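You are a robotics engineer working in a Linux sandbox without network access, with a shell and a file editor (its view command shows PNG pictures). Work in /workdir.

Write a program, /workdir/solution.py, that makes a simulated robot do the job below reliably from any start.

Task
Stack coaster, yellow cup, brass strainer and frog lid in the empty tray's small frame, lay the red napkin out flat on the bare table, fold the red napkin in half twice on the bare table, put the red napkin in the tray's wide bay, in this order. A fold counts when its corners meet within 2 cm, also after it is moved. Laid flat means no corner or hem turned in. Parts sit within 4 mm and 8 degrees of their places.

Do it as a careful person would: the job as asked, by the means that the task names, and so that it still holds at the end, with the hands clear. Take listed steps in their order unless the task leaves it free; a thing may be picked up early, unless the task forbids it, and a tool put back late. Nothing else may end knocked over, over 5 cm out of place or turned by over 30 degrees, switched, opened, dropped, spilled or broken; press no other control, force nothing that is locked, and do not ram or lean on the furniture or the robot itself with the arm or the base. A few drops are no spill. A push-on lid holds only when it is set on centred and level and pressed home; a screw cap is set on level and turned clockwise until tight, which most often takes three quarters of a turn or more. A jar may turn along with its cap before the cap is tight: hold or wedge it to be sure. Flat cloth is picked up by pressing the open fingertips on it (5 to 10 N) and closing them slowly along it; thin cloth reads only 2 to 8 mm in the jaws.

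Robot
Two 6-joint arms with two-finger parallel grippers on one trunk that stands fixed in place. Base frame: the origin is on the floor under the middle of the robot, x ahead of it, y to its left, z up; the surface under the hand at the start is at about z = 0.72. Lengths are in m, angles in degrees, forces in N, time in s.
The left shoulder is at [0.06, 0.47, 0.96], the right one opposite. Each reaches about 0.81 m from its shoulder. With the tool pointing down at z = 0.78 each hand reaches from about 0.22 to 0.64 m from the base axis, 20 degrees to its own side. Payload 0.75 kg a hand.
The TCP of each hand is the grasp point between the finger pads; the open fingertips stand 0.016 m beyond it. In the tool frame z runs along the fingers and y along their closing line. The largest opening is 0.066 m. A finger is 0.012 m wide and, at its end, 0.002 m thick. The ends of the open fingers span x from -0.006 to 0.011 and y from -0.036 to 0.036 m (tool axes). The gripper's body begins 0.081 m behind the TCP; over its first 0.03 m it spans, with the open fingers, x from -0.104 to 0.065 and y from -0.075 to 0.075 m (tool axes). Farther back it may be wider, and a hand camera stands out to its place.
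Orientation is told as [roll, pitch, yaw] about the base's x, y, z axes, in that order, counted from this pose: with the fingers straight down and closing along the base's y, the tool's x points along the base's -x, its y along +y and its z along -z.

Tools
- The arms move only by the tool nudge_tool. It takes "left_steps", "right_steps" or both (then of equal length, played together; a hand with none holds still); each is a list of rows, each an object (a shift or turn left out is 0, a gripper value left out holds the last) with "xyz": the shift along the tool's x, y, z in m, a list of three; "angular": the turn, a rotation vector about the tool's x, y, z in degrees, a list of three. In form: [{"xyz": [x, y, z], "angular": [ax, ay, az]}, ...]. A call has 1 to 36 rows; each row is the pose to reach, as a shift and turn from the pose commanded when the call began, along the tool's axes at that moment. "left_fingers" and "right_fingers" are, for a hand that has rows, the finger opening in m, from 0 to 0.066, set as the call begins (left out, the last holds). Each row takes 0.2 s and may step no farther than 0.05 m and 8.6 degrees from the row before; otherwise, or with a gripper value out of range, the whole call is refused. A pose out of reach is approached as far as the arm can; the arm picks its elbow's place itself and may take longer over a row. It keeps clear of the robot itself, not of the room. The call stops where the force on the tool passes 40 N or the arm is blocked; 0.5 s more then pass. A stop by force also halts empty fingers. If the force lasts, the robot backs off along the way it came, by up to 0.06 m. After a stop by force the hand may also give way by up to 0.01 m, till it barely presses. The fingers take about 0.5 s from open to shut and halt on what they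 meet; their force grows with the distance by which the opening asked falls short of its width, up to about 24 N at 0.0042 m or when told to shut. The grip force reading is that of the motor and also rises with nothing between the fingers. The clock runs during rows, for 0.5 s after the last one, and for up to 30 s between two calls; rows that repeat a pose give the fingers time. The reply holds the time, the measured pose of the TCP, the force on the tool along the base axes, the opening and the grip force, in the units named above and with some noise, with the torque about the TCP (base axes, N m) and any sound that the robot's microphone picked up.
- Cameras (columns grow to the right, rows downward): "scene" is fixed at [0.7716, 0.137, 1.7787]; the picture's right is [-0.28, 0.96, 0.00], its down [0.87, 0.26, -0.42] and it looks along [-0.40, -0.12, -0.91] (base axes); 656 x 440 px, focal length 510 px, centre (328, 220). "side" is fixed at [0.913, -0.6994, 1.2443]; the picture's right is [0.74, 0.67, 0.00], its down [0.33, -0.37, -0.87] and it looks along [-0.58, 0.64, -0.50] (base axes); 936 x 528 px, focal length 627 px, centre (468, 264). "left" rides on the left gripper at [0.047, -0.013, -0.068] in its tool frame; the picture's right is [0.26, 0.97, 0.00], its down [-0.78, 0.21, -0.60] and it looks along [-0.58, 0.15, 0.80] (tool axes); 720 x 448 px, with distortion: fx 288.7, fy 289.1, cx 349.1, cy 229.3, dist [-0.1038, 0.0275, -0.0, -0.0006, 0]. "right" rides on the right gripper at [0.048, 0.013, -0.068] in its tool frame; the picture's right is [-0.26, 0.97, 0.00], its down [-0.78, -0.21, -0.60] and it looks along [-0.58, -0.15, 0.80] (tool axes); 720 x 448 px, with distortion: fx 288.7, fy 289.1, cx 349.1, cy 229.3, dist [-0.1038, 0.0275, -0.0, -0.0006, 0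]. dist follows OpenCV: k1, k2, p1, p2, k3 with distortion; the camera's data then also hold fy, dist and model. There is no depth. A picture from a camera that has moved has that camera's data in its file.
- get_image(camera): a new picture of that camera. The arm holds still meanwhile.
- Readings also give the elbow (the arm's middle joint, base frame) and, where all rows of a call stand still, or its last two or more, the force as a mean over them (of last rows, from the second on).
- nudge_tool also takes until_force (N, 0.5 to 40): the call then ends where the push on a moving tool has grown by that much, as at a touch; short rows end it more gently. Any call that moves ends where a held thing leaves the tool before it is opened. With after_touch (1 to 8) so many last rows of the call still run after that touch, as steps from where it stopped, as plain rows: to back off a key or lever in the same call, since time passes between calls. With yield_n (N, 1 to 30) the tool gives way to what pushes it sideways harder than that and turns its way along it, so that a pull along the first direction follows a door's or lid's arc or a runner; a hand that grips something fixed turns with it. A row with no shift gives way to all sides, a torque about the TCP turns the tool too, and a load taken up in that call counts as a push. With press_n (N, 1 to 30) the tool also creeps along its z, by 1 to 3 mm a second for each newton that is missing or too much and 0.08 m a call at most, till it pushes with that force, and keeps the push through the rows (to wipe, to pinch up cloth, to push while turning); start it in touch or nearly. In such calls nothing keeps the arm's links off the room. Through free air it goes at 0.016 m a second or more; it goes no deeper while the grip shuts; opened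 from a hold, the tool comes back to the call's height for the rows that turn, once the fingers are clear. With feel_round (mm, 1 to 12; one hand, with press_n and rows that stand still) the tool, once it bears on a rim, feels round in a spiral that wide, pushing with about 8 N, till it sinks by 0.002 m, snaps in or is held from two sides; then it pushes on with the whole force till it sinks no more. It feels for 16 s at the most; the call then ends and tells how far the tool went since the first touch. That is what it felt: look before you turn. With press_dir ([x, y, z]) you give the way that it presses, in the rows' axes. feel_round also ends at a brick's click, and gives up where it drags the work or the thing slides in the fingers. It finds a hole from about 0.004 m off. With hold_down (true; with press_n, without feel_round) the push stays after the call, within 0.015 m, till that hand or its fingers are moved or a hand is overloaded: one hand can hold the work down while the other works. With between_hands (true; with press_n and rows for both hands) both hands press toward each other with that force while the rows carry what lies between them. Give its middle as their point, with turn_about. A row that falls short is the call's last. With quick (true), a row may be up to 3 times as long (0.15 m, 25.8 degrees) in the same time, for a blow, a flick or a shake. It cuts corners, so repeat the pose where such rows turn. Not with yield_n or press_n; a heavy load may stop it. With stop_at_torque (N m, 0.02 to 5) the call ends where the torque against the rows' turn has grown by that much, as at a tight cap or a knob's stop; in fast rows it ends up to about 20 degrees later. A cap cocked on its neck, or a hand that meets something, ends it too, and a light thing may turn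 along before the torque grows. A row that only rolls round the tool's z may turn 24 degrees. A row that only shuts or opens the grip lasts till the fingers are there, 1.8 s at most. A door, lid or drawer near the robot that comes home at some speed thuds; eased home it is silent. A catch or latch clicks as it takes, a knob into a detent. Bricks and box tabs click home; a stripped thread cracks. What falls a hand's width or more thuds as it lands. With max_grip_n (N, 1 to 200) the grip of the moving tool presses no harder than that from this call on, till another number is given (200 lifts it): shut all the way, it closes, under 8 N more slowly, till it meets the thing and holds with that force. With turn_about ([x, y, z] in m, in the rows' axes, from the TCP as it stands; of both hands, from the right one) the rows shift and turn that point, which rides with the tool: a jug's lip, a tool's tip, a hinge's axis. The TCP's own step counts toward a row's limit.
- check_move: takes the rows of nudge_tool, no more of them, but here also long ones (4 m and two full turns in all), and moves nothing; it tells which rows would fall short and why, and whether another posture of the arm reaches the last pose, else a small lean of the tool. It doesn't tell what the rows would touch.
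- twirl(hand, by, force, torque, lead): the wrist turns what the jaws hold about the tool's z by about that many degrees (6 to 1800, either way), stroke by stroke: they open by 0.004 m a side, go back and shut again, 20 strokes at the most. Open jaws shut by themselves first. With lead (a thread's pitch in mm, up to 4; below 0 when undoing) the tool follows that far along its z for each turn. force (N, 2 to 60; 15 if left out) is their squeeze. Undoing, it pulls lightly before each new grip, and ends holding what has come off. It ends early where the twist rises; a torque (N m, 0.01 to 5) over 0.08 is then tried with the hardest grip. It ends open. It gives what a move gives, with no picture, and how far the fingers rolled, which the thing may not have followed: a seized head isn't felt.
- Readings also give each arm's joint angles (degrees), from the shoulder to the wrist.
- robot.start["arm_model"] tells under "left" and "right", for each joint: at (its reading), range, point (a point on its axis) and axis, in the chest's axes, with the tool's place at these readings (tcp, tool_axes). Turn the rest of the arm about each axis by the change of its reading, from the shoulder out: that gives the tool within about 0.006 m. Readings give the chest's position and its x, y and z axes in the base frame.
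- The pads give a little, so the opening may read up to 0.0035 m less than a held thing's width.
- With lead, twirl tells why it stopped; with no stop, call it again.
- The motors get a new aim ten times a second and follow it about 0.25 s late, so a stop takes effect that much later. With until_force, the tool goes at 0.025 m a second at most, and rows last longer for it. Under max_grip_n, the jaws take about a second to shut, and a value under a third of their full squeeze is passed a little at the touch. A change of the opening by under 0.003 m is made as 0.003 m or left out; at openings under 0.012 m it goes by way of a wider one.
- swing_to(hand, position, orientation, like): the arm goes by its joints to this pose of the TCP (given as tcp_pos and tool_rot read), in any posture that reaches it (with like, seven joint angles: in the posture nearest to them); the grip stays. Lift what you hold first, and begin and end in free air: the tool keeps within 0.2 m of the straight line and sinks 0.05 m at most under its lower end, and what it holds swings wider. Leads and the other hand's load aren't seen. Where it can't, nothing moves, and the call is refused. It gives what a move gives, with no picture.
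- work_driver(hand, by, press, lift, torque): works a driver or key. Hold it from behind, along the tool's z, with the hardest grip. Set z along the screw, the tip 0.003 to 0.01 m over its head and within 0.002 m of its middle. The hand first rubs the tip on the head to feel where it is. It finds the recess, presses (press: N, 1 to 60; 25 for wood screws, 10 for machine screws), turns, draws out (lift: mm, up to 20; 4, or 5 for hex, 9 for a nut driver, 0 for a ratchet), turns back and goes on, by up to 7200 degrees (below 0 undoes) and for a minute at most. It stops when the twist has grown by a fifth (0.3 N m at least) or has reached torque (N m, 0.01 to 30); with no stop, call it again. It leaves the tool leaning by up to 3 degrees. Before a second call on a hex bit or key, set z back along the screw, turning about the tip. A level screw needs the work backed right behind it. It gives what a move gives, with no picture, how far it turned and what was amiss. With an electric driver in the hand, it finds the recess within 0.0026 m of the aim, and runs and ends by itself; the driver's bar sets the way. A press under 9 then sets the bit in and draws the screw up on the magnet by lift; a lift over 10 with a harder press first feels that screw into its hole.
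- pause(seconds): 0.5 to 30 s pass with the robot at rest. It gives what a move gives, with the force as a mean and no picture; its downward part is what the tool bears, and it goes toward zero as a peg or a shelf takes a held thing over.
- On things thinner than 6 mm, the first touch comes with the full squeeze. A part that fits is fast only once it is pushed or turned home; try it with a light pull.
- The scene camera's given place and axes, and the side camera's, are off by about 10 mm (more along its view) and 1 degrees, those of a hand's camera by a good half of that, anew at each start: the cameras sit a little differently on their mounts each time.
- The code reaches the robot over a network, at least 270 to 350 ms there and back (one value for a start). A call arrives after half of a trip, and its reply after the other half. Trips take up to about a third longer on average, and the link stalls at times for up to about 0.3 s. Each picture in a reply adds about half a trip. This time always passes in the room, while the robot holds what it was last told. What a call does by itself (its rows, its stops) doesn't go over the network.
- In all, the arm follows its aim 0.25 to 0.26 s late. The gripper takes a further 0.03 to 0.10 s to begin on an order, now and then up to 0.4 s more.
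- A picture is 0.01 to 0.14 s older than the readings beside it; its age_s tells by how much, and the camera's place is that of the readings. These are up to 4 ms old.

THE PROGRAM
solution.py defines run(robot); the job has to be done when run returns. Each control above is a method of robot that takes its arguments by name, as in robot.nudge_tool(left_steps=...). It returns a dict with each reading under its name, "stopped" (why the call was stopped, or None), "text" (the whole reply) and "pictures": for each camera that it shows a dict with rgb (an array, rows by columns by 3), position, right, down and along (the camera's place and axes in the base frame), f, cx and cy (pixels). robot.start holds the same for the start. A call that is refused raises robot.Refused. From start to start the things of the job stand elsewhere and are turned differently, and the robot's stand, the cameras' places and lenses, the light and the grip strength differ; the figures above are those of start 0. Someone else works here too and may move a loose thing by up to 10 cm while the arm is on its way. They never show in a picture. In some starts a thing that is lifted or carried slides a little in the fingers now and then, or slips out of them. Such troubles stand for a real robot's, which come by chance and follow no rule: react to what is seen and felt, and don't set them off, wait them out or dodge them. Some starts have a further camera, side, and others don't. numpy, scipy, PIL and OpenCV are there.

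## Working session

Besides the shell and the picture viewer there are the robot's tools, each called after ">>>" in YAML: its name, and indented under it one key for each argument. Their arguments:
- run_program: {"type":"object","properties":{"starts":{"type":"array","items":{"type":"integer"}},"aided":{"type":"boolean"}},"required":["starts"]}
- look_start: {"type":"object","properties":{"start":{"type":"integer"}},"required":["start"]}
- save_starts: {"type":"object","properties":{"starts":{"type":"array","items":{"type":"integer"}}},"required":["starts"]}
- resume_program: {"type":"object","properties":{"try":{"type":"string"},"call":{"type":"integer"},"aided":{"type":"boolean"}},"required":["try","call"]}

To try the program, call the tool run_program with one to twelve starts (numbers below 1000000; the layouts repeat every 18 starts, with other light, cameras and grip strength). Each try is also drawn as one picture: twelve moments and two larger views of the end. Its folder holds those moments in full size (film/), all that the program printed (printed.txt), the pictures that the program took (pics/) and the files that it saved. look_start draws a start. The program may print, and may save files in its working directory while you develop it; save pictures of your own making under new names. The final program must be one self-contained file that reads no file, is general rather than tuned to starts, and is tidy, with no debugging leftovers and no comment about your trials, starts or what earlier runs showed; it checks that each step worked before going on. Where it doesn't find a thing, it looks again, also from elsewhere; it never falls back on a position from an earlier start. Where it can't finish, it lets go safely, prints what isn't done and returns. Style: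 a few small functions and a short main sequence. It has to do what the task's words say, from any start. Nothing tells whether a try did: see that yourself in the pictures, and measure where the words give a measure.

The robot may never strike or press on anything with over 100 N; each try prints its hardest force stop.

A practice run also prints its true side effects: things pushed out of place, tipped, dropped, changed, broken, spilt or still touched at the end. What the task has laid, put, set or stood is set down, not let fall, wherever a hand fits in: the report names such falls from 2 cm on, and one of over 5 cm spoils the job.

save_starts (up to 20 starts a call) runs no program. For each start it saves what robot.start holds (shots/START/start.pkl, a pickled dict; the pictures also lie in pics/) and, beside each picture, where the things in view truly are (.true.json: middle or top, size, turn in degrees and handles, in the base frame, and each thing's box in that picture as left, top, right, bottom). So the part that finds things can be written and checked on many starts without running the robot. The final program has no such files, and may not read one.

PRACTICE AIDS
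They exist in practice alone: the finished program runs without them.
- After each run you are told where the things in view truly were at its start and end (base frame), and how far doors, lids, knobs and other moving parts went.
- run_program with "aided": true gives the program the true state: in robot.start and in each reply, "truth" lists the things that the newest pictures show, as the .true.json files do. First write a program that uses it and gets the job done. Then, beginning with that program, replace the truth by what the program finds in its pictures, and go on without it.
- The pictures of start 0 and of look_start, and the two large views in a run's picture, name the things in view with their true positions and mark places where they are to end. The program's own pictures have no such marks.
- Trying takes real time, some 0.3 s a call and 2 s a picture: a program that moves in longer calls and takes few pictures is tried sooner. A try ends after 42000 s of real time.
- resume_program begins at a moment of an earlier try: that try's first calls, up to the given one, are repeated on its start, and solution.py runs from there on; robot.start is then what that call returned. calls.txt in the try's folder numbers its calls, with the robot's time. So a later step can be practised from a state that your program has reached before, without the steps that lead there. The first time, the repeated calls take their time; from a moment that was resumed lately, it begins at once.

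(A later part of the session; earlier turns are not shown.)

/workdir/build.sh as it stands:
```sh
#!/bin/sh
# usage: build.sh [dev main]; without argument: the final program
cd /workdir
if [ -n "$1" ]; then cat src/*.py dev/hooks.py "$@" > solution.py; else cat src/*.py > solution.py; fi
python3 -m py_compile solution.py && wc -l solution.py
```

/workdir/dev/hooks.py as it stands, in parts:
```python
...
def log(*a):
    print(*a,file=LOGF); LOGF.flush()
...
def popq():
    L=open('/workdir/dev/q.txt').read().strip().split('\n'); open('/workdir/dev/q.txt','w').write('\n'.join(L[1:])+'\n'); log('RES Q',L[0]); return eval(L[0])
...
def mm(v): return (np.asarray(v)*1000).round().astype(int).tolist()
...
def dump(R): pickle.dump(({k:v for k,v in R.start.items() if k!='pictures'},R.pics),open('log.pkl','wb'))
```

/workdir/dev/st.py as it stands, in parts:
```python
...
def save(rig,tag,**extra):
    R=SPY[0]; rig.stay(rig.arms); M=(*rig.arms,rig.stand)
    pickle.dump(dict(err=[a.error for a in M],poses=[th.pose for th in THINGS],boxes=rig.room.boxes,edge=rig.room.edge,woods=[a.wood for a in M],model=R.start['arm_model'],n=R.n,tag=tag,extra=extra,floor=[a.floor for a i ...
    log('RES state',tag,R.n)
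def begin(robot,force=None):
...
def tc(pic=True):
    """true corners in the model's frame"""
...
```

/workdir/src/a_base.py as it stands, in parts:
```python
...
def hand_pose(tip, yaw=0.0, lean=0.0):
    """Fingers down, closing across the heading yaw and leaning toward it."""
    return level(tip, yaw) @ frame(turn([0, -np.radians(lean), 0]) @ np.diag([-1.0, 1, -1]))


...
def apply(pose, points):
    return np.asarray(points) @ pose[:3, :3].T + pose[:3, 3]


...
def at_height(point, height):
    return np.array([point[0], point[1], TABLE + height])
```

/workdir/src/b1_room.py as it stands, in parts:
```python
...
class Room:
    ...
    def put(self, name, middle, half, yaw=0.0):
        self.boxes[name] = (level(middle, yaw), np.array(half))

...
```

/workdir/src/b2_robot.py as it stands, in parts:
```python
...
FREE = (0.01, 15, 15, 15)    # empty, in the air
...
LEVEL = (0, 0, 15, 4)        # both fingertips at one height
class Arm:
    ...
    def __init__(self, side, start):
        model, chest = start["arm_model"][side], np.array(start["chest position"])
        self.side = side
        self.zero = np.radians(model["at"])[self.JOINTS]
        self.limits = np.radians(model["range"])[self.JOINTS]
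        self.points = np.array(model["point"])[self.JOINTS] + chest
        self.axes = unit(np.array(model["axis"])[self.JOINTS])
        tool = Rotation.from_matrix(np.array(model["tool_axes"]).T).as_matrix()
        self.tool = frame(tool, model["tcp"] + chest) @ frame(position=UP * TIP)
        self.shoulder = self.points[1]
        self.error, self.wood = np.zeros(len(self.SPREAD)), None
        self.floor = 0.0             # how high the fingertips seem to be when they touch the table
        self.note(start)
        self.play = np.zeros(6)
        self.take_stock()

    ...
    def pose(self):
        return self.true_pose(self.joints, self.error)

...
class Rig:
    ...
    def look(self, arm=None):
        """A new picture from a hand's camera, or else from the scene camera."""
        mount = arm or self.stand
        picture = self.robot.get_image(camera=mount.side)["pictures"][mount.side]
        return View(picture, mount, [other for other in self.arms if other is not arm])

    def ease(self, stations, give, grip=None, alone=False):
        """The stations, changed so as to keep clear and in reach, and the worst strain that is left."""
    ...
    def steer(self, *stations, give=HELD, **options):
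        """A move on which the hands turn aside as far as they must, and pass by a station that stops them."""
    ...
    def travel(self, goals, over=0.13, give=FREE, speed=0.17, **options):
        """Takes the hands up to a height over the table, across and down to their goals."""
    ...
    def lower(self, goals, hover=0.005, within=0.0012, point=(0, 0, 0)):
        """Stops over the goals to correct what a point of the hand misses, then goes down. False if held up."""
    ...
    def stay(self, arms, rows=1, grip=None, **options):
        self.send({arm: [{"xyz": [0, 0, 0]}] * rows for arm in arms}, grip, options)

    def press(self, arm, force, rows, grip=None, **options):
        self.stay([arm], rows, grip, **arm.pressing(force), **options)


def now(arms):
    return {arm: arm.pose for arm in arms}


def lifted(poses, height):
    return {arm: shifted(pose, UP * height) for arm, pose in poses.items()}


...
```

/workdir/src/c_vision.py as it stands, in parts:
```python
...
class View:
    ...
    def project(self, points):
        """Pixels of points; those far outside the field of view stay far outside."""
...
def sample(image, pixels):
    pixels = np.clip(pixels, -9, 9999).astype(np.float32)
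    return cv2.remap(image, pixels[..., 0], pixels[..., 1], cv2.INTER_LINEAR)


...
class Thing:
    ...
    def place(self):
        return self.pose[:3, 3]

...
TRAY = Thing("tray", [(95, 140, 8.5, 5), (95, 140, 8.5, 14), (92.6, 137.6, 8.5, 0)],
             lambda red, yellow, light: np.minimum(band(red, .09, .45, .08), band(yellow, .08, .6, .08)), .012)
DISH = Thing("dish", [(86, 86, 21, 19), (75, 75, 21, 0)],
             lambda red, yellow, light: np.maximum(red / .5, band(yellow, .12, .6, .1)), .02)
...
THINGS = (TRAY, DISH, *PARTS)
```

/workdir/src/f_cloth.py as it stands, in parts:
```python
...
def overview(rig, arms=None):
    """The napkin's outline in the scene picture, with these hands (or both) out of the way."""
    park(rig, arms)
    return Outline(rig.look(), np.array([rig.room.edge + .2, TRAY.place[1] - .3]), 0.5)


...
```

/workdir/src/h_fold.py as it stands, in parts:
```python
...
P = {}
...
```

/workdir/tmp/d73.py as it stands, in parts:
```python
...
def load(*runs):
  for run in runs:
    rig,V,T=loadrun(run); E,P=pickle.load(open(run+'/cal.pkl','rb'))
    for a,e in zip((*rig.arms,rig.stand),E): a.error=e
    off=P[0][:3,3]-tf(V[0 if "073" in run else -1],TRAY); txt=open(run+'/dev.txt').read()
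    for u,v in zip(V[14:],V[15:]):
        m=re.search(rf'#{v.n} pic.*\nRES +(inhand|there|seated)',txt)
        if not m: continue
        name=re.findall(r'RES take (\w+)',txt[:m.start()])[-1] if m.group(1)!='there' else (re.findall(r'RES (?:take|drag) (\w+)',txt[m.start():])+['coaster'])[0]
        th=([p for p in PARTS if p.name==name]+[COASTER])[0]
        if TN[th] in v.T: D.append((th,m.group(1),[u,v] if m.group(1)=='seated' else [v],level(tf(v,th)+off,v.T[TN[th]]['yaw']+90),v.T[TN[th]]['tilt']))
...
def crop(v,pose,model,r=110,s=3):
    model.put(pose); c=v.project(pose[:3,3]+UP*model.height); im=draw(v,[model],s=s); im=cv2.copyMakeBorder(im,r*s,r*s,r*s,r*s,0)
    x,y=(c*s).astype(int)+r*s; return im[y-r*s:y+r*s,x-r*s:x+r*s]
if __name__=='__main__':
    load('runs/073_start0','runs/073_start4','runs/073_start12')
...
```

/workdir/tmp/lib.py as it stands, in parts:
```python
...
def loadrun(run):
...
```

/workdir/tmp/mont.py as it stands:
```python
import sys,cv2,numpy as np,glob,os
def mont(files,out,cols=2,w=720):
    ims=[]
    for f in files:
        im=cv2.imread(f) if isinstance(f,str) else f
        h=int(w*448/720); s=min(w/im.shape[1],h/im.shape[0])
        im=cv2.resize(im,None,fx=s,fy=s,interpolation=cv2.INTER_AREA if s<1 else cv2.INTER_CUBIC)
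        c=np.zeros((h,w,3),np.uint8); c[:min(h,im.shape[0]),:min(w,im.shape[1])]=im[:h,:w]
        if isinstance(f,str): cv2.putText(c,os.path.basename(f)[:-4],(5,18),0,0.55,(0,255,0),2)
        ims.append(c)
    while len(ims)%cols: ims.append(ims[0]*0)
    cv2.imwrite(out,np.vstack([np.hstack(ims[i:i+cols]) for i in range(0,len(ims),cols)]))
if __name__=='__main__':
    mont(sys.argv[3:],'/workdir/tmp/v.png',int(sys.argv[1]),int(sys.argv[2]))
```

View /workdir/tmp/v.png

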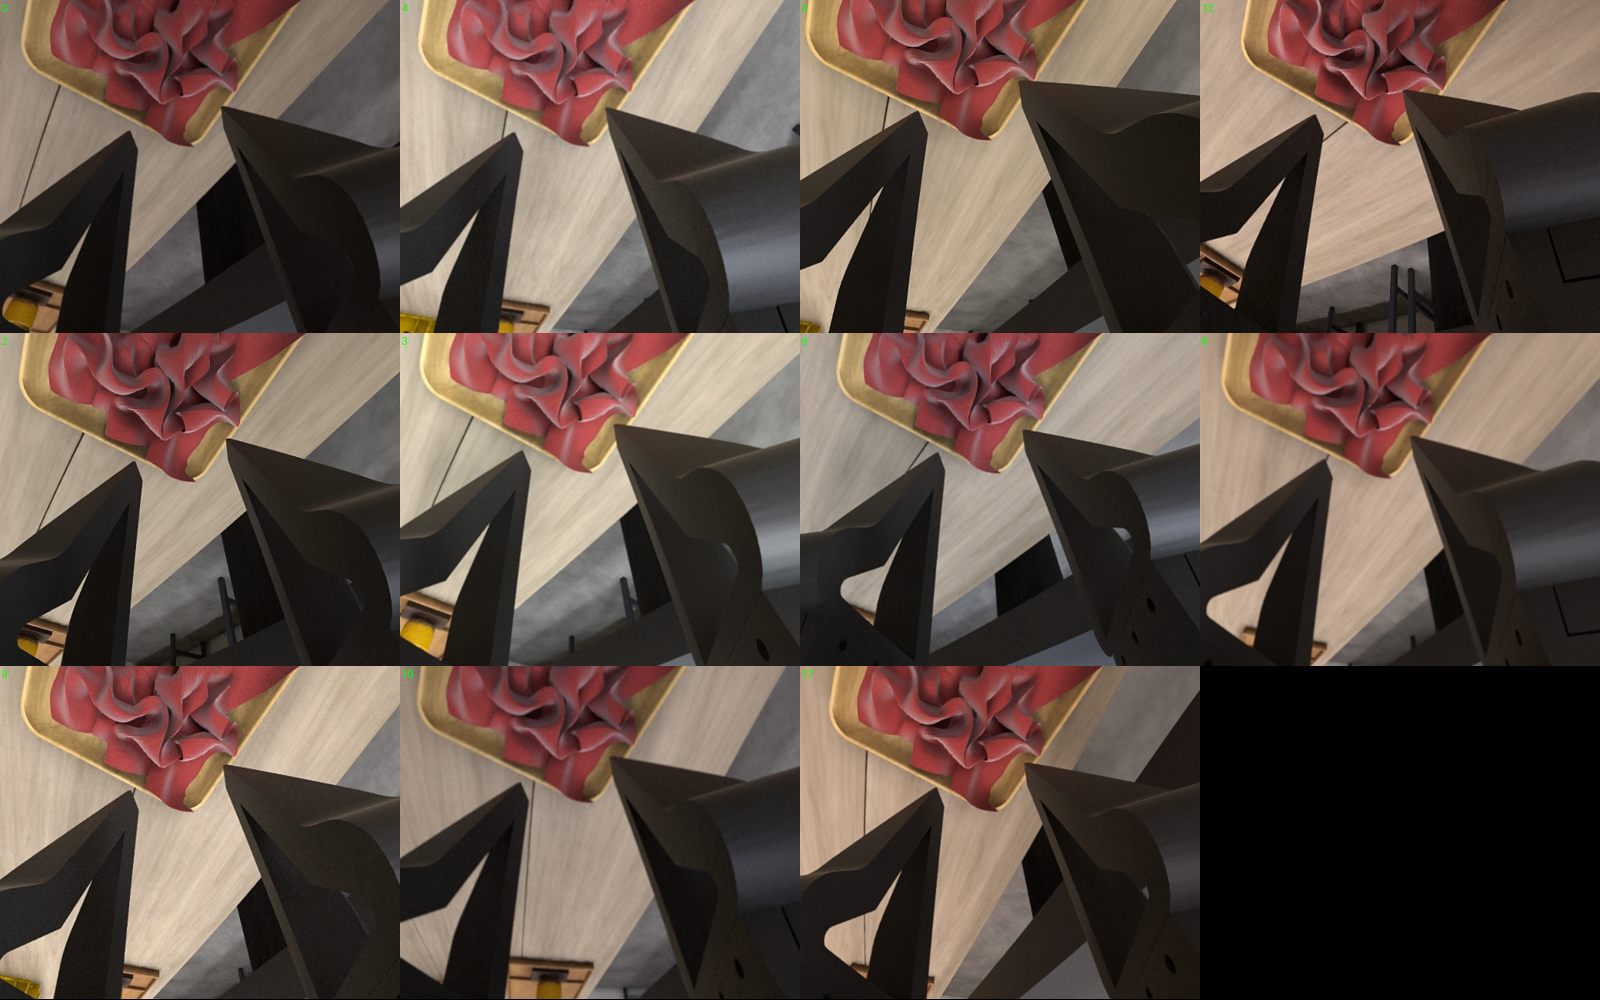

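```bash
cd /workdir && cat > tmp/sc.py <<'E'
# sc.py RUN "starts" "indices of scene pictures after the tag" [tag]: rectified scene pictures
import sys,glob,re,pickle,json
import numpy as np,cv2
from PIL import Image,ImageDraw
run=sys.argv[1]; starts=sys.argv[2].split(); idx=[int(x) for x in sys.argv[3].split()]; tag=sys.argv[4] if len(sys.argv)>4 else 'stacked'
S=int(sys.argv[5]) if len(sys.argv)>5 else 300
cols=len(starts) if len(idx)>1 or len(starts)<7 else 6
tiles=[]
for j in idx:
  for s in starts:
    d=glob.glob(f'runs/{run}_start{s}')[0] if '_' not in s else f'runs/{s}'
    t=open(d+'/dev.txt').read(); k='RES state '+tag
    t=t[t.index(k):] if k in t else t
    n=len(re.findall(r"pic \{'camera': 'scene'",t)); fs=sorted(glob.glob(d+'/pics/*_scene.png'),key=lambda f:int(f.split('/')[-1].split('_')[0]))[-n:] if n else []
    if j>=len(fs) or -j>len(fs): tiles.append(Image.new('RGB',(S,S))); continue
    f=fs[j]; c=json.load(open(f[:-4]+'.json')); im=np.array(Image.open(f).convert('RGB'))
    R=np.array([c['right'],c['down'],c['along']]); 
    def pr(p): q=(p-c['position'])@R.T; return (q[...,:2]/q[...,2:]*c['f']+[c['cx'],c['cy']]).astype(np.float32)
    x,y=np.meshgrid(np.linspace(.8,.15,130),np.linspace(.4,-.55,190),indexing='ij'); P=np.dstack([x,y,0*x+.722]); px=pr(P); a=cv2.remap(im,px[...,0],px[...,1],1).astype(float)
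    lg=np.log(a+8); m=cv2.morphologyEx(((lg[...,0]-2*lg[...,1]+lg[...,2])>.55).astype(np.uint8),cv2.MORPH_OPEN,np.ones((3,3)))>0
    mid=(P[m].min(0)+P[m].max(0))/2 if m.any() else np.array([.4,0,.72])
    x,y=np.meshgrid(np.linspace(.23,-.23,S),np.linspace(.23,-.23,S),indexing='ij'); px=pr(np.dstack([x+mid[0],y+mid[1],0*x+.722]))
    o=Image.fromarray(cv2.remap(im,px[...,0],px[...,1],cv2.INTER_CUBIC)); ImageDraw.Draw(o).text((2,2),f'{s} {j}',fill=(0,255,0)); tiles.append(o)
W=Image.new('RGB',(S*cols,S*((len(tiles)+cols-1)//cols)))
for i,o in enumerate(tiles): W.paste(o,(S*(i%cols),S*(i//cols)))
W.save('tmp/v.png')
E
python3 tmp/sc.py 112 "0 2 3 6 8 9" "1 2 3" stacked 270; for s in 9 10 17; do echo == $s; grep -E "^RES" runs/112_start$s/dev.txt | grep -v "RES P\|  close\|overview" | cut -c1-170 | tail -n +2| head -14; done
```

```text
== 9
RES state stacked 215
RES draw [[438, 25, 733], [339, -220, 721], [472, -328, 749], [429, -226, 721]] (0.53, 0.752)
RES  sweep True [('l', 0.0018, 'hd-86 t15>-86', [2, 2, -1], [[5, 2, -28]])]
RES  sweep True [('r', 0.0016, 'hd33 t10>33', [2, 3, -2], [[10, 0, -2]])]
RES spread (array([249., 261., 276., 233.]), array([370., 351.])) (0.83, 0.759)
RES  sweep True [('l', 0.0016, 'hd-56 t10>-56', [4, -2, -2], [[14, -2, -23]])]
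RES  sweep True [('r', 0.0018, 'hd45 t5>45', [2, 5, -1], [[11, -1, -2]])]
RES spread (array([259., 250., 278., 264.]), array([385., 357.])) (0.86, 0.749)
RES laid [260, 265, 259, 272] [384, 362] true [268. 263. 278. 263.] [392. 365.] (0.93, 0.737) [[2, -5], [-2, -1], [-6, 0], [-1, -7]]
RES state laid 285
RES strip [ 0.2888 -0.0996] 0 -1
RES  sweep True [('l', 0.0016, 'hd-47 t10>-47', [3, -2, -2], [[17, -2, -16]]), ('r', 0.0027, 'hd43 t5>43', [3, 4, -1], [[18, -1, -3]])]
RES half 0.1206 [0.0016, 0.0027]
RES lower [([26, 21], [0, -4], ''), ([294, 7], [-6, 2], '')]
== 10
RES state stacked 175
RES draw [[438, 31, 728], [332, -219, 721], [455, -316, 741], [580, -173, 721]] (0.6, 0.753)
RES  sweep True [('l', 0.002, 'hd-79 t10>-79', [0, -5, -2], [[13, 1, -22]])]
RES  sweep True [('r', 0.0017, 'hd25 t10>25', [3, 1, -2], [[20, 2, -5]])]
RES spread (array([261., 266., 277., 227.]), array([378., 351.])) (0.81, 0.749)
RES  sweep True [('l', 0.002, 'hd-67 t10>-67', [-9, -11, -1], [[14, -1, -26]])]
RES  sweep True [('r', 0.0024, 'hd43 t5>43', [3, -3, -2], [[4, 0, -7]])]
RES spread (array([242., 252., 277., 211.]), array([366., 327.])) (0.78, 0.754)
RES  sweep True [('l', 0.002, 'hd-68 t15>-68', [4, -2, -1], [[27, -2, -20]])]
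RES  sweep True [('r', 0.002, 'hd36 t5>36', [1, 0, -2], [[5, 0, -2]])]
RES spread (array([249., 243., 254., 213.]), array([368., 308.])) (0.7, 0.755)
RES  sweep True [('l', 0.002, 'hd-51 t10>-51', [-4, -1, -1], [[20, -1, -17]])]
RES  sweep True [('r', 0.0017, 'hd53 t5>53', [-5, 1, -2], [[0, 0, -12]])]
RES spread (array([249., 242., 258., 209.]), array([364., 312.])) (0.7, 0.755)
== 17
RES state stacked 123
RES draw [[390, 170, 739], [271, -63, 722], [326, -181, 721], [510, -75, 721]] (0.6, 0.756)
RES  sweep True [('l', 0.0035, 'hd-2 t10>-2', [3, -6, 1], [[17, 2, 0]])]
RES  sweep True [('r', 0.0016, 'hd-218 t10>142', [4, 2, -3], [[14, -4, -4]])]
RES spread (array([246.,  59., 205.,  60.]), array([190., 264.])) (0.39, 0.749)
RES draw [[528, 141, 721], [281, 134, 720], [341, 121, 721], [541, 82, 723]] (0.4, 0.754)
RES draw [[528, 141, 721], [281, 134, 720], [341, 121, 721], [541, 82, 723]] (0.4, 0.754)
RES draw [[528, 141, 721], [281, 134, 720], [341, 121, 721], [541, 82, 723]] (0.4, 0.754)
RES draw [[528, 141, 721], [281, 134, 720], [341, 121, 721], [541, 82, 723]] (0.4, 0.754)
RES lay_out Trouble the napkin does not lie flat
RES Trouble the napkin does not lie flat
```

View /workdir/tmp/v.png

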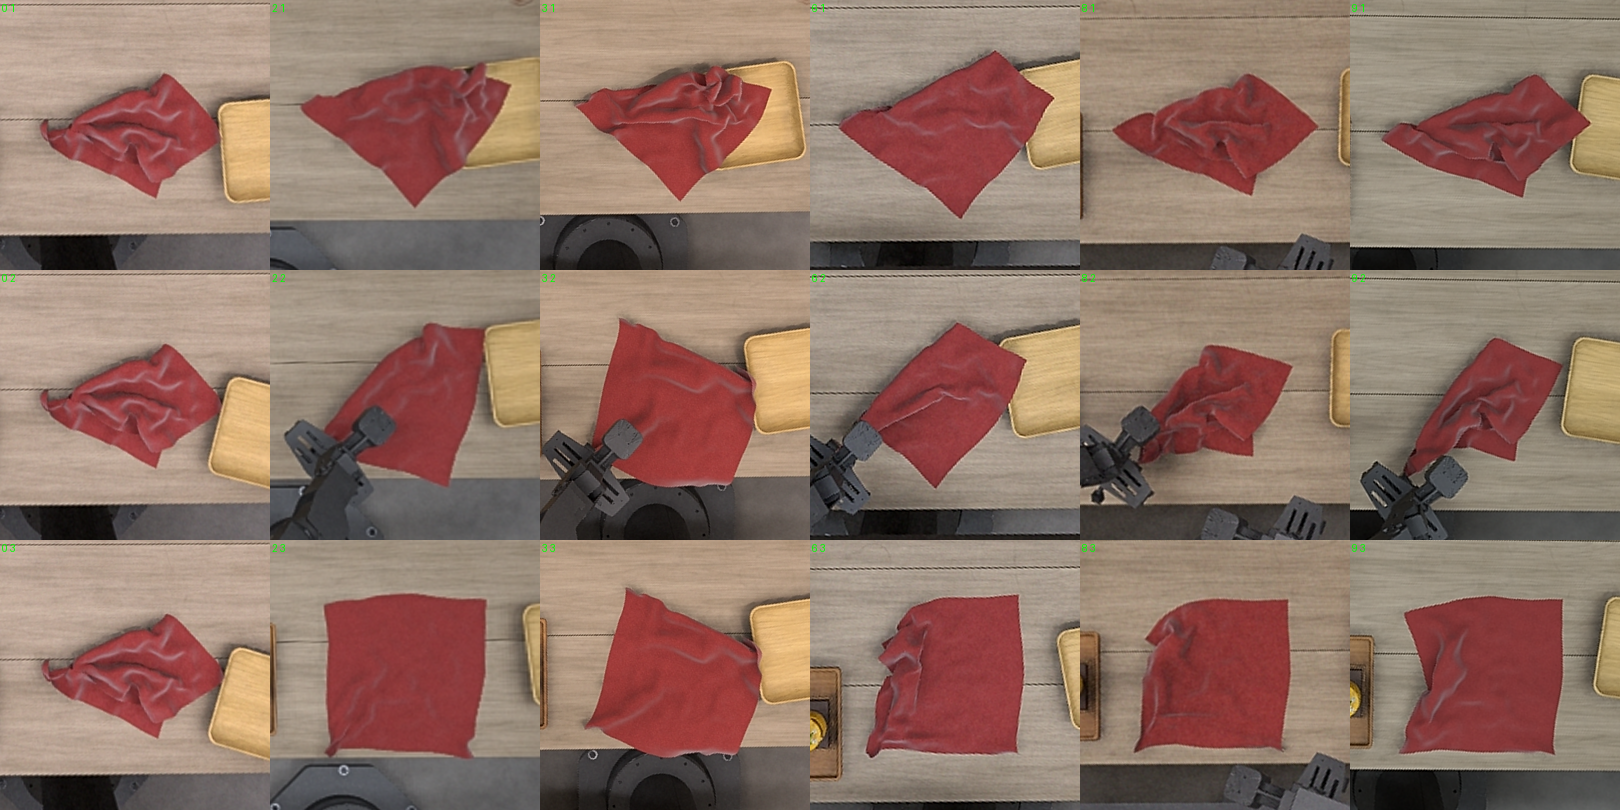

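```bash
cd /workdir && cat tmp/lib.py | head -40; ls runs/112_start3/pics | head -40 | tr '\n' ' '
```

```text
import sys; sys.path.insert(0,"/workdir/tmp")
import pickle,sys,json,glob,time
for f in sorted(glob.glob('/workdir/src/*.py')): exec(compile(open(f).read(),f,'exec'))
np.set_printoptions(precision=3,suppress=True,linewidth=200)
def truth(n):
    T={}
    for f in glob.glob(f'/workdir/shots/{n}/pics/*.true.json'):
        for t in json.load(open(f))['things']: T[t['name']]=t
    return T
def startof(n): return pickle.load(open(f'/workdir/shots/{n}/start.pkl','rb'))
def furnish(room,T):
    t=np.array(T['guest tray']['centre']); d=T['bamboo dish']
    room.put('tray',t,[.095,.14,.008]); room.put('stack',[t[0],t[1]-.0915,.775],[.026,.026,.055])
    room.put('dish',d['centre'],[.086,.086,.011],d['yaw']); room.put('crate',[t[0]+.115+.2,t[1]+.04+.2,.875],[.2,.2,.155])
NAMES={'guest tray':TRAY,'bamboo dish':DISH,'wooden coaster':COASTER,'yellow guest cup':CUP,'brass strainer':STRAINER,'frog lid':LID}
def tpose(t):
    return level([*t['centre'][:2],t['foot_top_z'][0] if 'foot_top_z' in t else TABLE],t['yaw']+90)
def draw(view,things,im=None,s=1):
    im=cv2.resize(view.rgb[...,::-1].copy(),None,fx=s,fy=s,interpolation=cv2.INTER_CUBIC) if im is None else im
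    for th in things:
        p=view.project(apply(th.pose,th.hull))
        if np.abs(p).max()<3000: cv2.polylines(im,[cv2.convexHull(((p+.5)*s*16-8).astype(np.int32))],True,(0,255,0),1,cv2.LINE_AA,4)
    return im
from mont import mont
from PIL import Image
class Fake:
    def __init__(s,start): s.start=start
def loadrun(run):
    start,P=pickle.load(open(run+'/log.pkl','rb')); rig=Rig(Fake(start)); V=[]; T={t['name']:t for t in start.get('truth',[])}
    F=sorted([f for f in glob.glob(run+'/pics/*.png') if '/000_' not in f],key=lambda f:int(f.split('/')[-1].split('_')[0]))[-len(P):]
    for (n,cam,last,pic,tr),f in zip(P,F):
        for a in rig.arms: a.note(last)
        T.update({t['name']:t for t in tr or []})
        m=rig.stand if cam=='scene' else getattr(rig,cam,None)
        if m is None: continue
        v=View({**pic,'rgb':np.array(Image.open(f).convert('RGB'))},m,[a for a in rig.arms if a is not m]); v.n=n; v.f=f; v.T=dict(T); V.append(v)
    return rig,V,T
000_left.json 000_left.png 000_right.json 000_right.png 000_scene.json 000_scene.png 000_side.json 000_side.png 002_scene.json 002_scene.png 005_left.json 005_left.png 006_right.json 006_right.png 008_left.json 008_left.png 010_right.json 010_right.png 012_left.json 012_left.png 013_right.json 013_right.png 017_left.json 017_left.png 018_right.json 018_right.png 021_left.json 021_left.png 022_right.json 022_right.png 025_left.json 025_left.png 026_right.json 026_right.png 029_left.json 029_left.png 030_right.json 030_right.png 036_left.json 036_left.png 
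```

```bash
cd /workdir && cat > tmp/t.py <<'E'
import sys; sys.path.insert(0,'tmp')
from lib import *
import re
def stateof(run,rig,tag='stacked'):
    t=open(run+'/dev.txt').read(); n=int(re.search(f'RES state {tag} (\\d+)',t).group(1)); T=float(re.search(f'#{n} t=([\\d.]+)',t).group(1))
    S=pickle.load(open(glob.glob(f'states/{T:.1f}_*')[0],'rb'))
    for a,e,w in zip((*rig.arms,rig.stand),S['err'],S['woods']): a.error,a.wood=e,w
    for th,p in zip(THINGS,S['poses']): th.put(p)
    rig.room.boxes,rig.room.edge=S['boxes'],S['edge']
if __name__=='__main__':
  run='runs/112_start3'; rig,V,T=loadrun(run); stateof(run,rig)
  vs=[v for v in V if v.mount is rig.right][3:7]; out=[]
  for v in vs:
    x,y=np.meshgrid(np.linspace(.11,-.11,440),np.linspace(.11,-.11,440),indexing='ij'); P=apply(DISH.pose,np.dstack([x,y,0*x+.018])); im=sample(v.rgb,v.project(P)).copy()
    for k in range(20,440,100): cv2.line(im,(k,0),(k,8),(0,255,0),2); cv2.line(im,(0,k),(8,k),(0,255,0),2)
    out.append(im); print(mm if 0 else '',(v.pose[:3,3]-DISH.place).round(2))
  Image.fromarray(np.hstack(out)).save('tmp/v.png')
E
python3 tmp/t.py
```

```text
 [-0.01 -0.12  0.2 ]
 [-0.09  0.03  0.29]
 [-0.07  0.1   0.17]
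 [-0.01  0.02  0.22]
```

View /workdir/tmp/v.png

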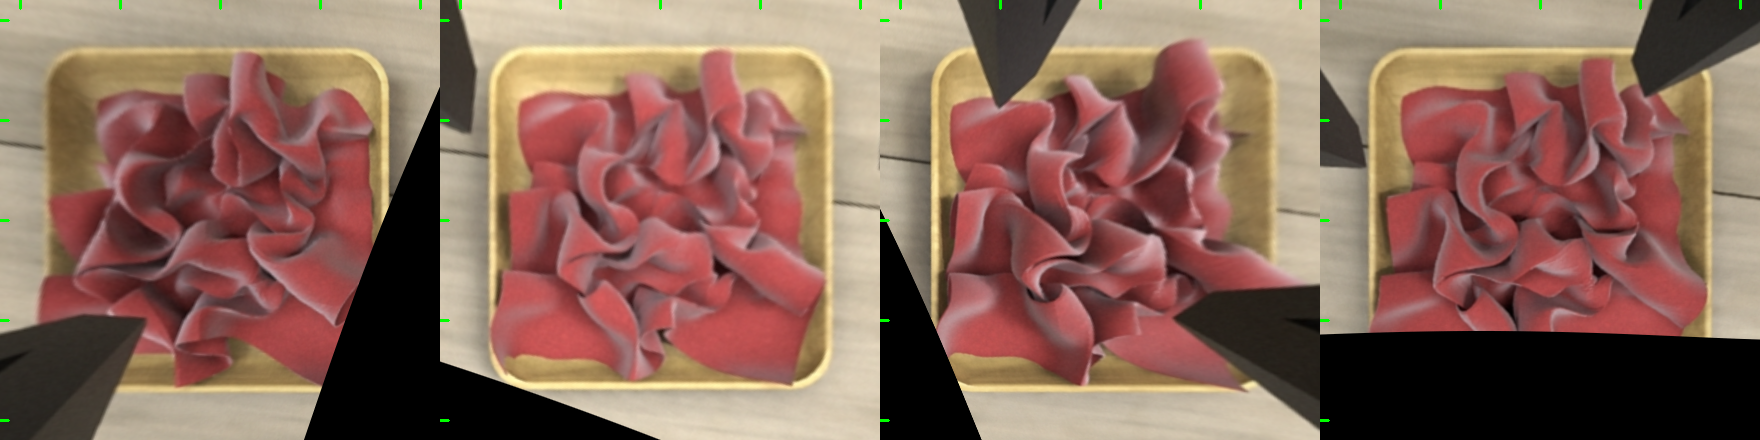

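```bash
cd /workdir && for s in 0 2 3 4 5 6 8 9 10 12 17; do n=$(grep "RES state stacked" runs/112_start$s/dev.txt | cut -d' ' -f4); echo -n "$s:$n:$(grep "^#$n " runs/112_start$s/dev.txt | cut -d' ' -f2):$(grep "^$n " runs/112_start$s/calls.txt | cut -d' ' -f2)  "; done; echo
cat > dev/x14.py <<'E'
def run(robot):
    P.update(popq())
    R,rig,tag,X=begin(robot,P.get('force')); arm=rig.right
    try:
        px,py=P['pick']; hd=DISH.yaw+P.get('hd',90)
        spot=apply(DISH.pose,[px,py,.008])
        goal=rig.ease([{arm:hand_pose(spot,hd)}],LEVEL,.04)[0][0]
        rig.travel(lifted(goal,.07),grip=P.get('w',.04),max_grip_n=200)
        rig.lower(goal,hover=.035,within=.002); rig.press(arm,7,4); rig.look(arm); rig.press(arm,7,1,grip=0); rig.look(arm)
        log('RES pinch',arm.width,mm(arm.tip-spot))
        x=max(rig.room.edge+P.get('x',.18),DISH.place[0]-.05)
        end=at_height([x,min(TRAY.place[1]-P.get('y',.2),arm.shoulder[1]+np.sqrt(.68**2-(x-arm.shoulder[0])**2))],.01)
        start=arm.tip; h=P.get('h',.055)
        rig.steer(lifted(now([arm]),h-.005),{arm:hand_pose(at_height(.7*start+.3*end,h),90,10)},speed=.1,free=False); rig.look(); log('RES a',mm(tc(False)-DISH.place))
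        rig.steer({arm:hand_pose(at_height(.4*start+.6*end,h),90,20)},speed=.1,free=False); rig.look(); log('RES b',mm(tc(False)-DISH.place))
        rig.steer({arm:hand_pose(end+[0,-.03,.03],90,32)},{arm:hand_pose(end,90,35)},speed=.1,free=False)
        rig.press(arm,5,3); rig.press(arm,5,1,grip=.05); rig.steer(lifted(now([arm]),.08),give=FREE)
        overview(rig); log('RES c',mm(tc(False)-DISH.place))
    except Trouble as e: log('RES Trouble',e); tc()
    except Exception: log('RES Error',traceback.format_exc()[-600:])
    dump(R)
E
./build.sh dev/st.py dev/log1.py dev/x14.py; printf "dict(pick=(0,.052))\ndict(pick=(0.01,.05),h=.09)\n" > dev/q.txt
```

```text
0:128:t=231.0:231.0  2:150:t=280.9:280.9  3:244:t=382.6:382.6  4:202:t=335.3:335.3  5:141:t=252.5:252.5  6:151:t=280.9:280.9  8:189:t=346.5:346.5  9:215:t=416.3:416.3  10:175:t=339.6:339.6  12:184:t=340.7:340.7  17:123:t=227.4:227.4  
1757 solution.py
```

>>> resume_program:
  try: "runs/112_start0"
  call: 128
  aided: true

```text
start 0: the program ran to its end; ended at 264 s after 17 calls; force stops 0; side effects: none; picture: runs/113_start0/film.png
truly, at the start (base frame, m): wooden coaster middle [0.597, 0.286, 0.728], turned 164.0 degrees; yellow guest cup middle [0.587, 0.156, 0.745], turned 103.0 degrees; brass strainer middle [0.428, 0.124, 0.736], turned 94.0 degrees; frog lid middle [0.366, 0.035, 0.737], turned -45.0 degrees; red napkin middle [0.399, -0.296, 0.738], its own corners [[0.318, -0.228, 0.749], [0.323, -0.365, 0.748], [0.481, -0.365, 0.725], [0.466, -0.215, 0.73]], 31% lying open; bare table top [0.493, 0.04, 0.72], turned -90.0 degrees; tray's wide bay top [0.385, 0.364, 0.726], turned -90.0 degrees; guest tray middle [0.385, 0.32, 0.728], turned -90.0 degrees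; bamboo dish middle [0.401, -0.297, 0.731], turned -86.0 degrees; spare wooden slat middle [0.692, 0.385, 0.886], turned -90.0 degrees; white-rimmed tasting cup middle [0.795, 0.153, 0.754], turned -160.0 degrees
truly, at the end (base frame, m): wooden coaster middle [0.385, 0.226, 0.734], turned -90.0 degrees; yellow guest cup middle [0.384, 0.225, 0.765], turned 76.0 degrees; brass strainer middle [0.385, 0.225, 0.784], turned 100.0 degrees; frog lid middle [0.384, 0.224, 0.811], turned -6.0 degrees; red napkin middle [0.418, 0.005, 0.728], its own corners [[0.317, 0.063, 0.724], [0.286, -0.092, 0.721], [0.527, -0.128, 0.721], [0.431, 0.027, 0.721]], 59% lying open; bare table top [0.493, 0.04, 0.72], turned -90.0 degrees; tray's wide bay top [0.385, 0.364, 0.726], turned -90.0 degrees; guest tray middle [0.385, 0.32, 0.728], turned -90.0 degrees; bamboo dish middle [0.402, -0.297, 0.731], turned -86.0 degrees
```

>>> resume_program:
  try: "runs/112_start0"
  call: 128
  aided: true

```text
start 0: the program ran to its end; ended at 267 s after 17 calls; force stops 0; side effects: none; picture: runs/114_start0/film.png
truly, at the start (base frame, m): wooden coaster middle [0.597, 0.286, 0.728], turned 164.0 degrees; yellow guest cup middle [0.587, 0.156, 0.745], turned 103.0 degrees; brass strainer middle [0.428, 0.124, 0.736], turned 94.0 degrees; frog lid middle [0.366, 0.035, 0.737], turned -45.0 degrees; red napkin middle [0.399, -0.296, 0.738], its own corners [[0.318, -0.228, 0.749], [0.323, -0.365, 0.748], [0.481, -0.365, 0.725], [0.466, -0.215, 0.73]], 31% lying open; bare table top [0.493, 0.04, 0.72], turned -90.0 degrees; tray's wide bay top [0.385, 0.364, 0.726], turned -90.0 degrees; guest tray middle [0.385, 0.32, 0.728], turned -90.0 degrees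; bamboo dish middle [0.401, -0.297, 0.731], turned -86.0 degrees; spare wooden slat middle [0.692, 0.385, 0.886], turned -90.0 degrees; white-rimmed tasting cup middle [0.795, 0.153, 0.754], turned -160.0 degrees
truly, at the end (base frame, m): wooden coaster middle [0.385, 0.226, 0.734], turned -90.0 degrees; yellow guest cup middle [0.384, 0.225, 0.765], turned 76.0 degrees; brass strainer middle [0.385, 0.225, 0.784], turned 100.0 degrees; frog lid middle [0.384, 0.224, 0.811], turned -6.0 degrees; red napkin middle [0.42, 0.008, 0.729], its own corners [[0.318, 0.133, 0.723], [0.323, -0.124, 0.721], [0.533, -0.118, 0.721], [0.504, 0.087, 0.73]], 59% lying open; bare table top [0.493, 0.04, 0.72], turned -90.0 degrees; tray's wide bay top [0.385, 0.364, 0.726], turned -90.0 degrees; guest tray middle [0.385, 0.32, 0.728], turned -90.0 degrees; bamboo dish middle [0.402, -0.297, 0.731], turned -86.0 degrees
```

```bash
cd /workdir; for r in 113 114; do grep RES runs/${r}_start0/dev.txt | cut -c1-200; done; python3 tmp/sc.py x "113_start0 114_start0" "0 1 2" none 400 && python3 -c "
from PIL import Image
im=Image.open('tmp/v.png'); W=Image.new('RGB',(1200,800))
for j in range(3):
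  for i in range(2): W.paste(im.crop((400*i,400*j,400*i+400,400*j+400)),(400*j,400*i))
W.save('tmp/v.png')"
```

```text
RES Q dict(pick=(0,.052))
RES pinch 0.0027 [2, 3, -4]
RES a [[-71, 149, 2], [-87, 5, 29], [71, -39, 5], [8, 110, 1]]
RES b [[-64, 243, 4], [-106, 82, 17], [96, 50, 1], [16, 212, 1]]
RES  overview area 0.0416 tips [(1, [3, 1], 33), (2, [-3, 0], 130), (0, [2, 0], -4), (0, [2, 0], -4), (0, [2, 0], -4), (0, [2, 0], -4)] (0.59, 0.752)
RES c [[-87, 363, 4], [-118, 208, 1], [123, 172, 1], [27, 327, 1]]
RES Q dict(pick=(0.01,.05),h=.09)
RES pinch 0.0051 [6, 6, -4]
RES a [[-56, 204, 10], [-75, -29, 12], [67, -25, 5], [13, 192, 43]]
RES b [[-49, 319, 14], [-88, 83, 23], [108, 85, 10], [24, 304, 48]]
RES  overview area 0.0412 tips [(0, [4, -83], -10), (1, [5, -1], 55), (1, [5, -1], 55), (1, [74, 12], 128), (2, [-5, -1], 128), (3, [-7, -1], -163), (0, [3, -6], -35)] (0.59, 0.751)
RES c [[-86, 433, 3], [-81, 176, 1], [129, 182, 1], [100, 387, 10]]
```

View /workdir/tmp/v.png

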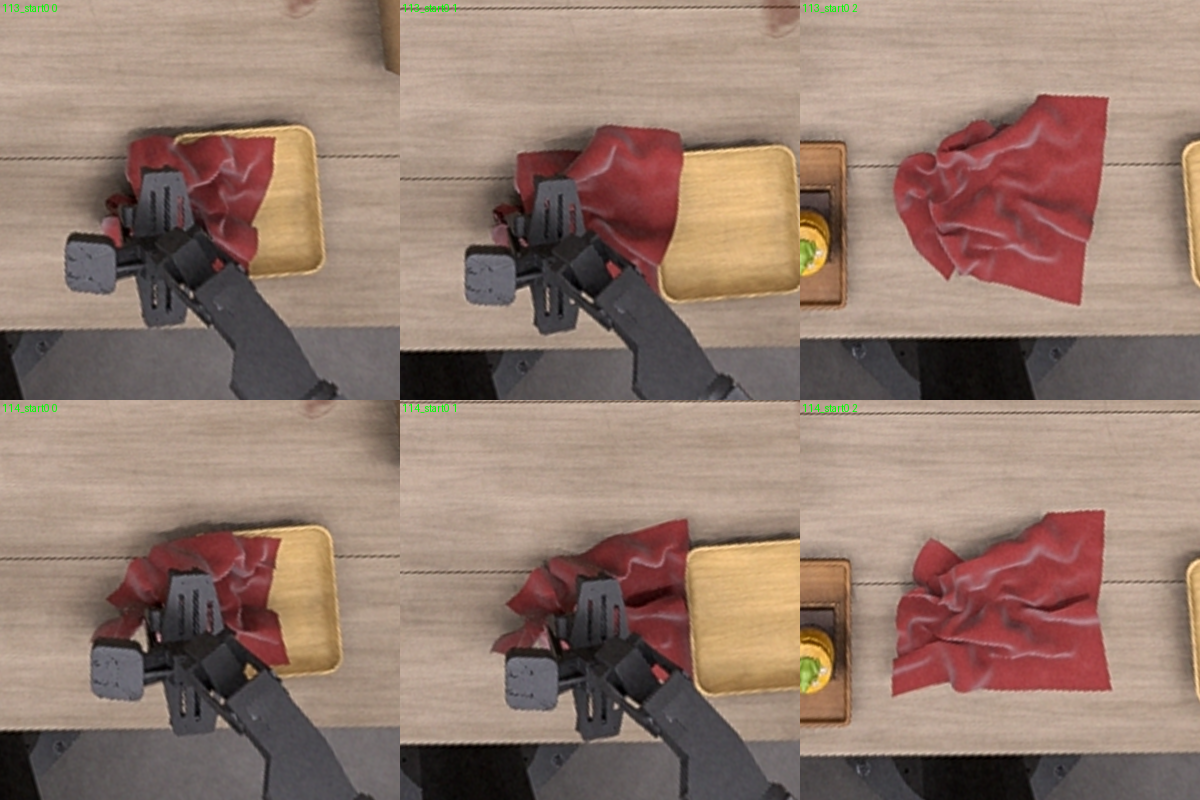

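```bash
cd /workdir && python3 - <<'E'
s=open('dev/x14.py').read()
a=s.index("        rig.steer(lifted(now([arm]),h-.005)"); b=s.index("        overview(rig)")
s=s[:a]+'''        bk=np.array([0,P.get('back',.03),0])
        rig.steer(lifted(now([arm]),h-.005),{arm:hand_pose(at_height(.7*start+.3*end,h),90,10)},speed=.1,free=False); log('RES a',mm(tc()-arm.tip))
        rig.steer({arm:hand_pose(at_height(end,h),90,30)},speed=.1,free=False); log('RES b',mm(tc()-arm.tip))
        rig.steer({arm:hand_pose(end-bk+[0,0,.003],90,30)},speed=.08,free=False)
        rig.stay([arm],grip=.04); rig.steer(lifted(now([arm]),.08),give=FREE)
'''+s[b:]
open('dev/x14.py','w').write(s)
E
./build.sh dev/st.py dev/log1.py dev/x14.py; printf "dict(pick=(0.01,.05),h=.11)\ndict(pick=(0.005,.04),h=.10,w=.06)\ndict(pick=(0.01,.05),h=.10)\ndict(pick=(0.01,.05),h=.10)\n" > dev/q.txt
```

```text
1758 solution.py
```

>>> resume_program:
  try: "runs/112_start0"
  call: 128
  aided: true

```text
start 0: the program ran to its end; ended at 263 s after 16 calls; force stops 0; side effects: none; picture: runs/115_start0/film.png
truly, at the start (base frame, m): wooden coaster middle [0.597, 0.286, 0.728], turned 164.0 degrees; yellow guest cup middle [0.587, 0.156, 0.745], turned 103.0 degrees; brass strainer middle [0.428, 0.124, 0.736], turned 94.0 degrees; frog lid middle [0.366, 0.035, 0.737], turned -45.0 degrees; red napkin middle [0.399, -0.296, 0.738], its own corners [[0.318, -0.228, 0.749], [0.323, -0.365, 0.748], [0.481, -0.365, 0.725], [0.466, -0.215, 0.73]], 31% lying open; bare table top [0.493, 0.04, 0.72], turned -90.0 degrees; tray's wide bay top [0.385, 0.364, 0.726], turned -90.0 degrees; guest tray middle [0.385, 0.32, 0.728], turned -90.0 degrees; bamboo dish middle [0.401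, -0.297, 0.731], turned -86.0 degrees; spare wooden slat middle [0.692, 0.385, 0.886], turned -90.0 degrees; white-rimmed tasting cup middle [0.795, 0.153, 0.754], turned -160.0 degrees
truly, at the end (base frame, m): wooden coaster middle [0.385, 0.226, 0.734], turned -90.0 degrees; yellow guest cup middle [0.384, 0.225, 0.765], turned 76.0 degrees; brass strainer middle [0.385, 0.225, 0.784], turned 100.0 degrees; frog lid middle [0.384, 0.224, 0.811], turned -6.0 degrees; red napkin middle [0.413, 0.017, 0.73], its own corners [[0.385, 0.116, 0.724], [0.329, -0.038, 0.733], [0.497, -0.107, 0.721], [0.483, 0.102, 0.724]], 41% lying open; bare table top [0.493, 0.04, 0.72], turned -90.0 degrees; tray's wide bay top [0.385, 0.364, 0.726], turned -90.0 degrees; guest tray middle [0.385, 0.32, 0.728], turned -90.0 degrees; bamboo dish middle [0.402, -0.297, 0.731], turned -86.0 degrees
```

>>> resume_program:
  try: "runs/112_start0"
  call: 128
  aided: true

```text
start 0: the program ran to its end; ended at 267 s after 16 calls; force stops 0; side effects: none; picture: runs/116_start0/film.png
truly, at the start (base frame, m): wooden coaster middle [0.597, 0.286, 0.728], turned 164.0 degrees; yellow guest cup middle [0.587, 0.156, 0.745], turned 103.0 degrees; brass strainer middle [0.428, 0.124, 0.736], turned 94.0 degrees; frog lid middle [0.366, 0.035, 0.737], turned -45.0 degrees; red napkin middle [0.399, -0.296, 0.738], its own corners [[0.318, -0.228, 0.749], [0.323, -0.365, 0.748], [0.481, -0.365, 0.725], [0.466, -0.215, 0.73]], 31% lying open; bare table top [0.493, 0.04, 0.72], turned -90.0 degrees; tray's wide bay top [0.385, 0.364, 0.726], turned -90.0 degrees; guest tray middle [0.385, 0.32, 0.728], turned -90.0 degrees; bamboo dish middle [0.401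, -0.297, 0.731], turned -86.0 degrees; spare wooden slat middle [0.692, 0.385, 0.886], turned -90.0 degrees; white-rimmed tasting cup middle [0.795, 0.153, 0.754], turned -160.0 degrees
truly, at the end (base frame, m): wooden coaster middle [0.385, 0.226, 0.734], turned -90.0 degrees; yellow guest cup middle [0.384, 0.225, 0.765], turned 76.0 degrees; brass strainer middle [0.385, 0.225, 0.784], turned 100.0 degrees; frog lid middle [0.384, 0.224, 0.811], turned -6.0 degrees; red napkin middle [0.418, 0.041, 0.73], its own corners [[0.383, 0.143, 0.721], [0.321, -0.026, 0.721], [0.508, -0.064, 0.721], [0.425, 0.113, 0.73]], 35% lying open; bare table top [0.493, 0.04, 0.72], turned -90.0 degrees; tray's wide bay top [0.385, 0.364, 0.726], turned -90.0 degrees; guest tray middle [0.385, 0.32, 0.728], turned -90.0 degrees; bamboo dish middle [0.402, -0.297, 0.731], turned -86.0 degrees
```

>>> resume_program:
  try: "runs/112_start17"
  call: 123
  aided: true

```text
start 17: the program ran to its end; ended at 264 s after 16 calls; force stops 0; side effects: none; picture: runs/117_start17/film.png
truly, at the start (base frame, m): wooden coaster middle [0.534, 0.303, 0.728], turned 107.0 degrees; yellow guest cup middle [0.534, 0.176, 0.745], turned 163.0 degrees; brass strainer middle [0.458, 0.067, 0.736], turned 55.0 degrees; frog lid middle [0.287, 0.162, 0.737], turned -83.0 degrees; red napkin middle [0.323, -0.311, 0.738], its own corners [[0.264, -0.223, 0.749], [0.231, -0.357, 0.748], [0.383, -0.4, 0.725], [0.41, -0.252, 0.73]], 31% lying open; bare table top [0.443, 0.09, 0.72], turned -90.0 degrees; tray's wide bay top [0.335, 0.414, 0.726], turned -90.0 degrees; spare wooden slat middle [0.642, 0.435, 0.886], turned -90.0 degrees; guest tray middle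 [0.335, 0.37, 0.728], turned -90.0 degrees; white tea cup middle [0.652, 0.508, 0.872], turned 145.0 degrees; bamboo dish middle [0.325, -0.312, 0.731], turned -102.0 degrees; purple-banded tea cup middle [0.615, 0.585, 0.876], turned 171.0 degrees; white-rimmed tasting cup middle [0.745, 0.203, 0.754], turned -160.0 degrees; two-frog rock figurine middle [0.731, 0.473, 0.823], turned -90.0 degrees; wide white-rimmed tea cup middle [0.71, 0.532, 0.838], turned -176.0 degrees; moss-green koi tea cup middle [0.792, 0.486, 0.852], turned 135.0 degrees
truly, at the end (base frame, m): wooden coaster middle [0.336, 0.276, 0.734], turned 90.0 degrees; yellow guest cup middle [0.335, 0.275, 0.765], turned 160.0 degrees; brass strainer middle [0.334, 0.274, 0.784], turned 67.0 degrees; frog lid middle [0.334, 0.276, 0.811], turned -44.0 degrees; red napkin middle [0.362, 0.035, 0.727], its own corners [[0.322, 0.191, 0.722], [0.254, -0.079, 0.721], [0.457, -0.091, 0.721], [0.411, 0.137, 0.725]], 56% lying open; bare table top [0.443, 0.09, 0.72], turned -90.0 degrees; tray's wide bay top [0.335, 0.414, 0.726], turned -90.0 degrees; bamboo dish middle [0.326, -0.312, 0.731], turned -102.0 degrees; guest tray middle [0.335, 0.37, 0.728], turned -90.0 degrees
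truly, parts that move: tea scale tare button slides from 0 (shut) to 2 (open) mm: -0 at the start, -0 to -0 on the way, -0 at the end
```

>>> resume_program:
  try: "runs/112_start10"
  call: 175
  aided: true

```text
start 10: the program ran to its end; ended at 377 s after 16 calls; force stops 0; side effects: none; picture: runs/118_start10/film.png
truly, at the start (base frame, m): wooden coaster middle [0.609, 0.159, 0.728], turned -112.0 degrees; yellow guest cup middle [0.548, 0.054, 0.745], turned -56.0 degrees; brass strainer middle [0.45, -0.07, 0.736], turned -137.0 degrees; frog lid middle [0.358, -0.062, 0.737], turned 112.0 degrees; red napkin middle [0.438, -0.402, 0.738], its own corners [[0.39, -0.308, 0.749], [0.342, -0.437, 0.748], [0.489, -0.497, 0.725], [0.532, -0.353, 0.73]], 31% lying open; bare table top [0.493, -0.06, 0.72], turned -90.0 degrees; tray's wide bay top [0.385, 0.264, 0.726], turned -90.0 degrees; guest tray middle [0.385, 0.22, 0.728], turned -90.0 degrees; bamboo dish middle [0.441, -0.404, 0.731], turned -108.0 degrees; spare wooden slat middle [0.691, 0.285, 0.886], turned -90.0 degrees
truly, at the end (base frame, m): wooden coaster middle [0.384, 0.125, 0.734], turned -90.0 degrees; yellow guest cup middle [0.383, 0.125, 0.765], turned -32.0 degrees; brass strainer middle [0.381, 0.125, 0.784], turned -92.0 degrees; frog lid middle [0.382, 0.125, 0.811], turned 128.0 degrees; red napkin middle [0.426, -0.053, 0.73], its own corners [[0.421, 0.079, 0.721], [0.337, -0.146, 0.743], [0.509, -0.169, 0.721], [0.476, 0.032, 0.723]], 39% lying open; bare table top [0.493, -0.06, 0.72], turned -90.0 degrees; tray's wide bay top [0.385, 0.264, 0.726], turned -90.0 degrees; guest tray middle [0.385, 0.22, 0.728], turned -90.0 degrees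; bamboo dish middle [0.441, -0.404, 0.731], turned -108.0 degrees
```

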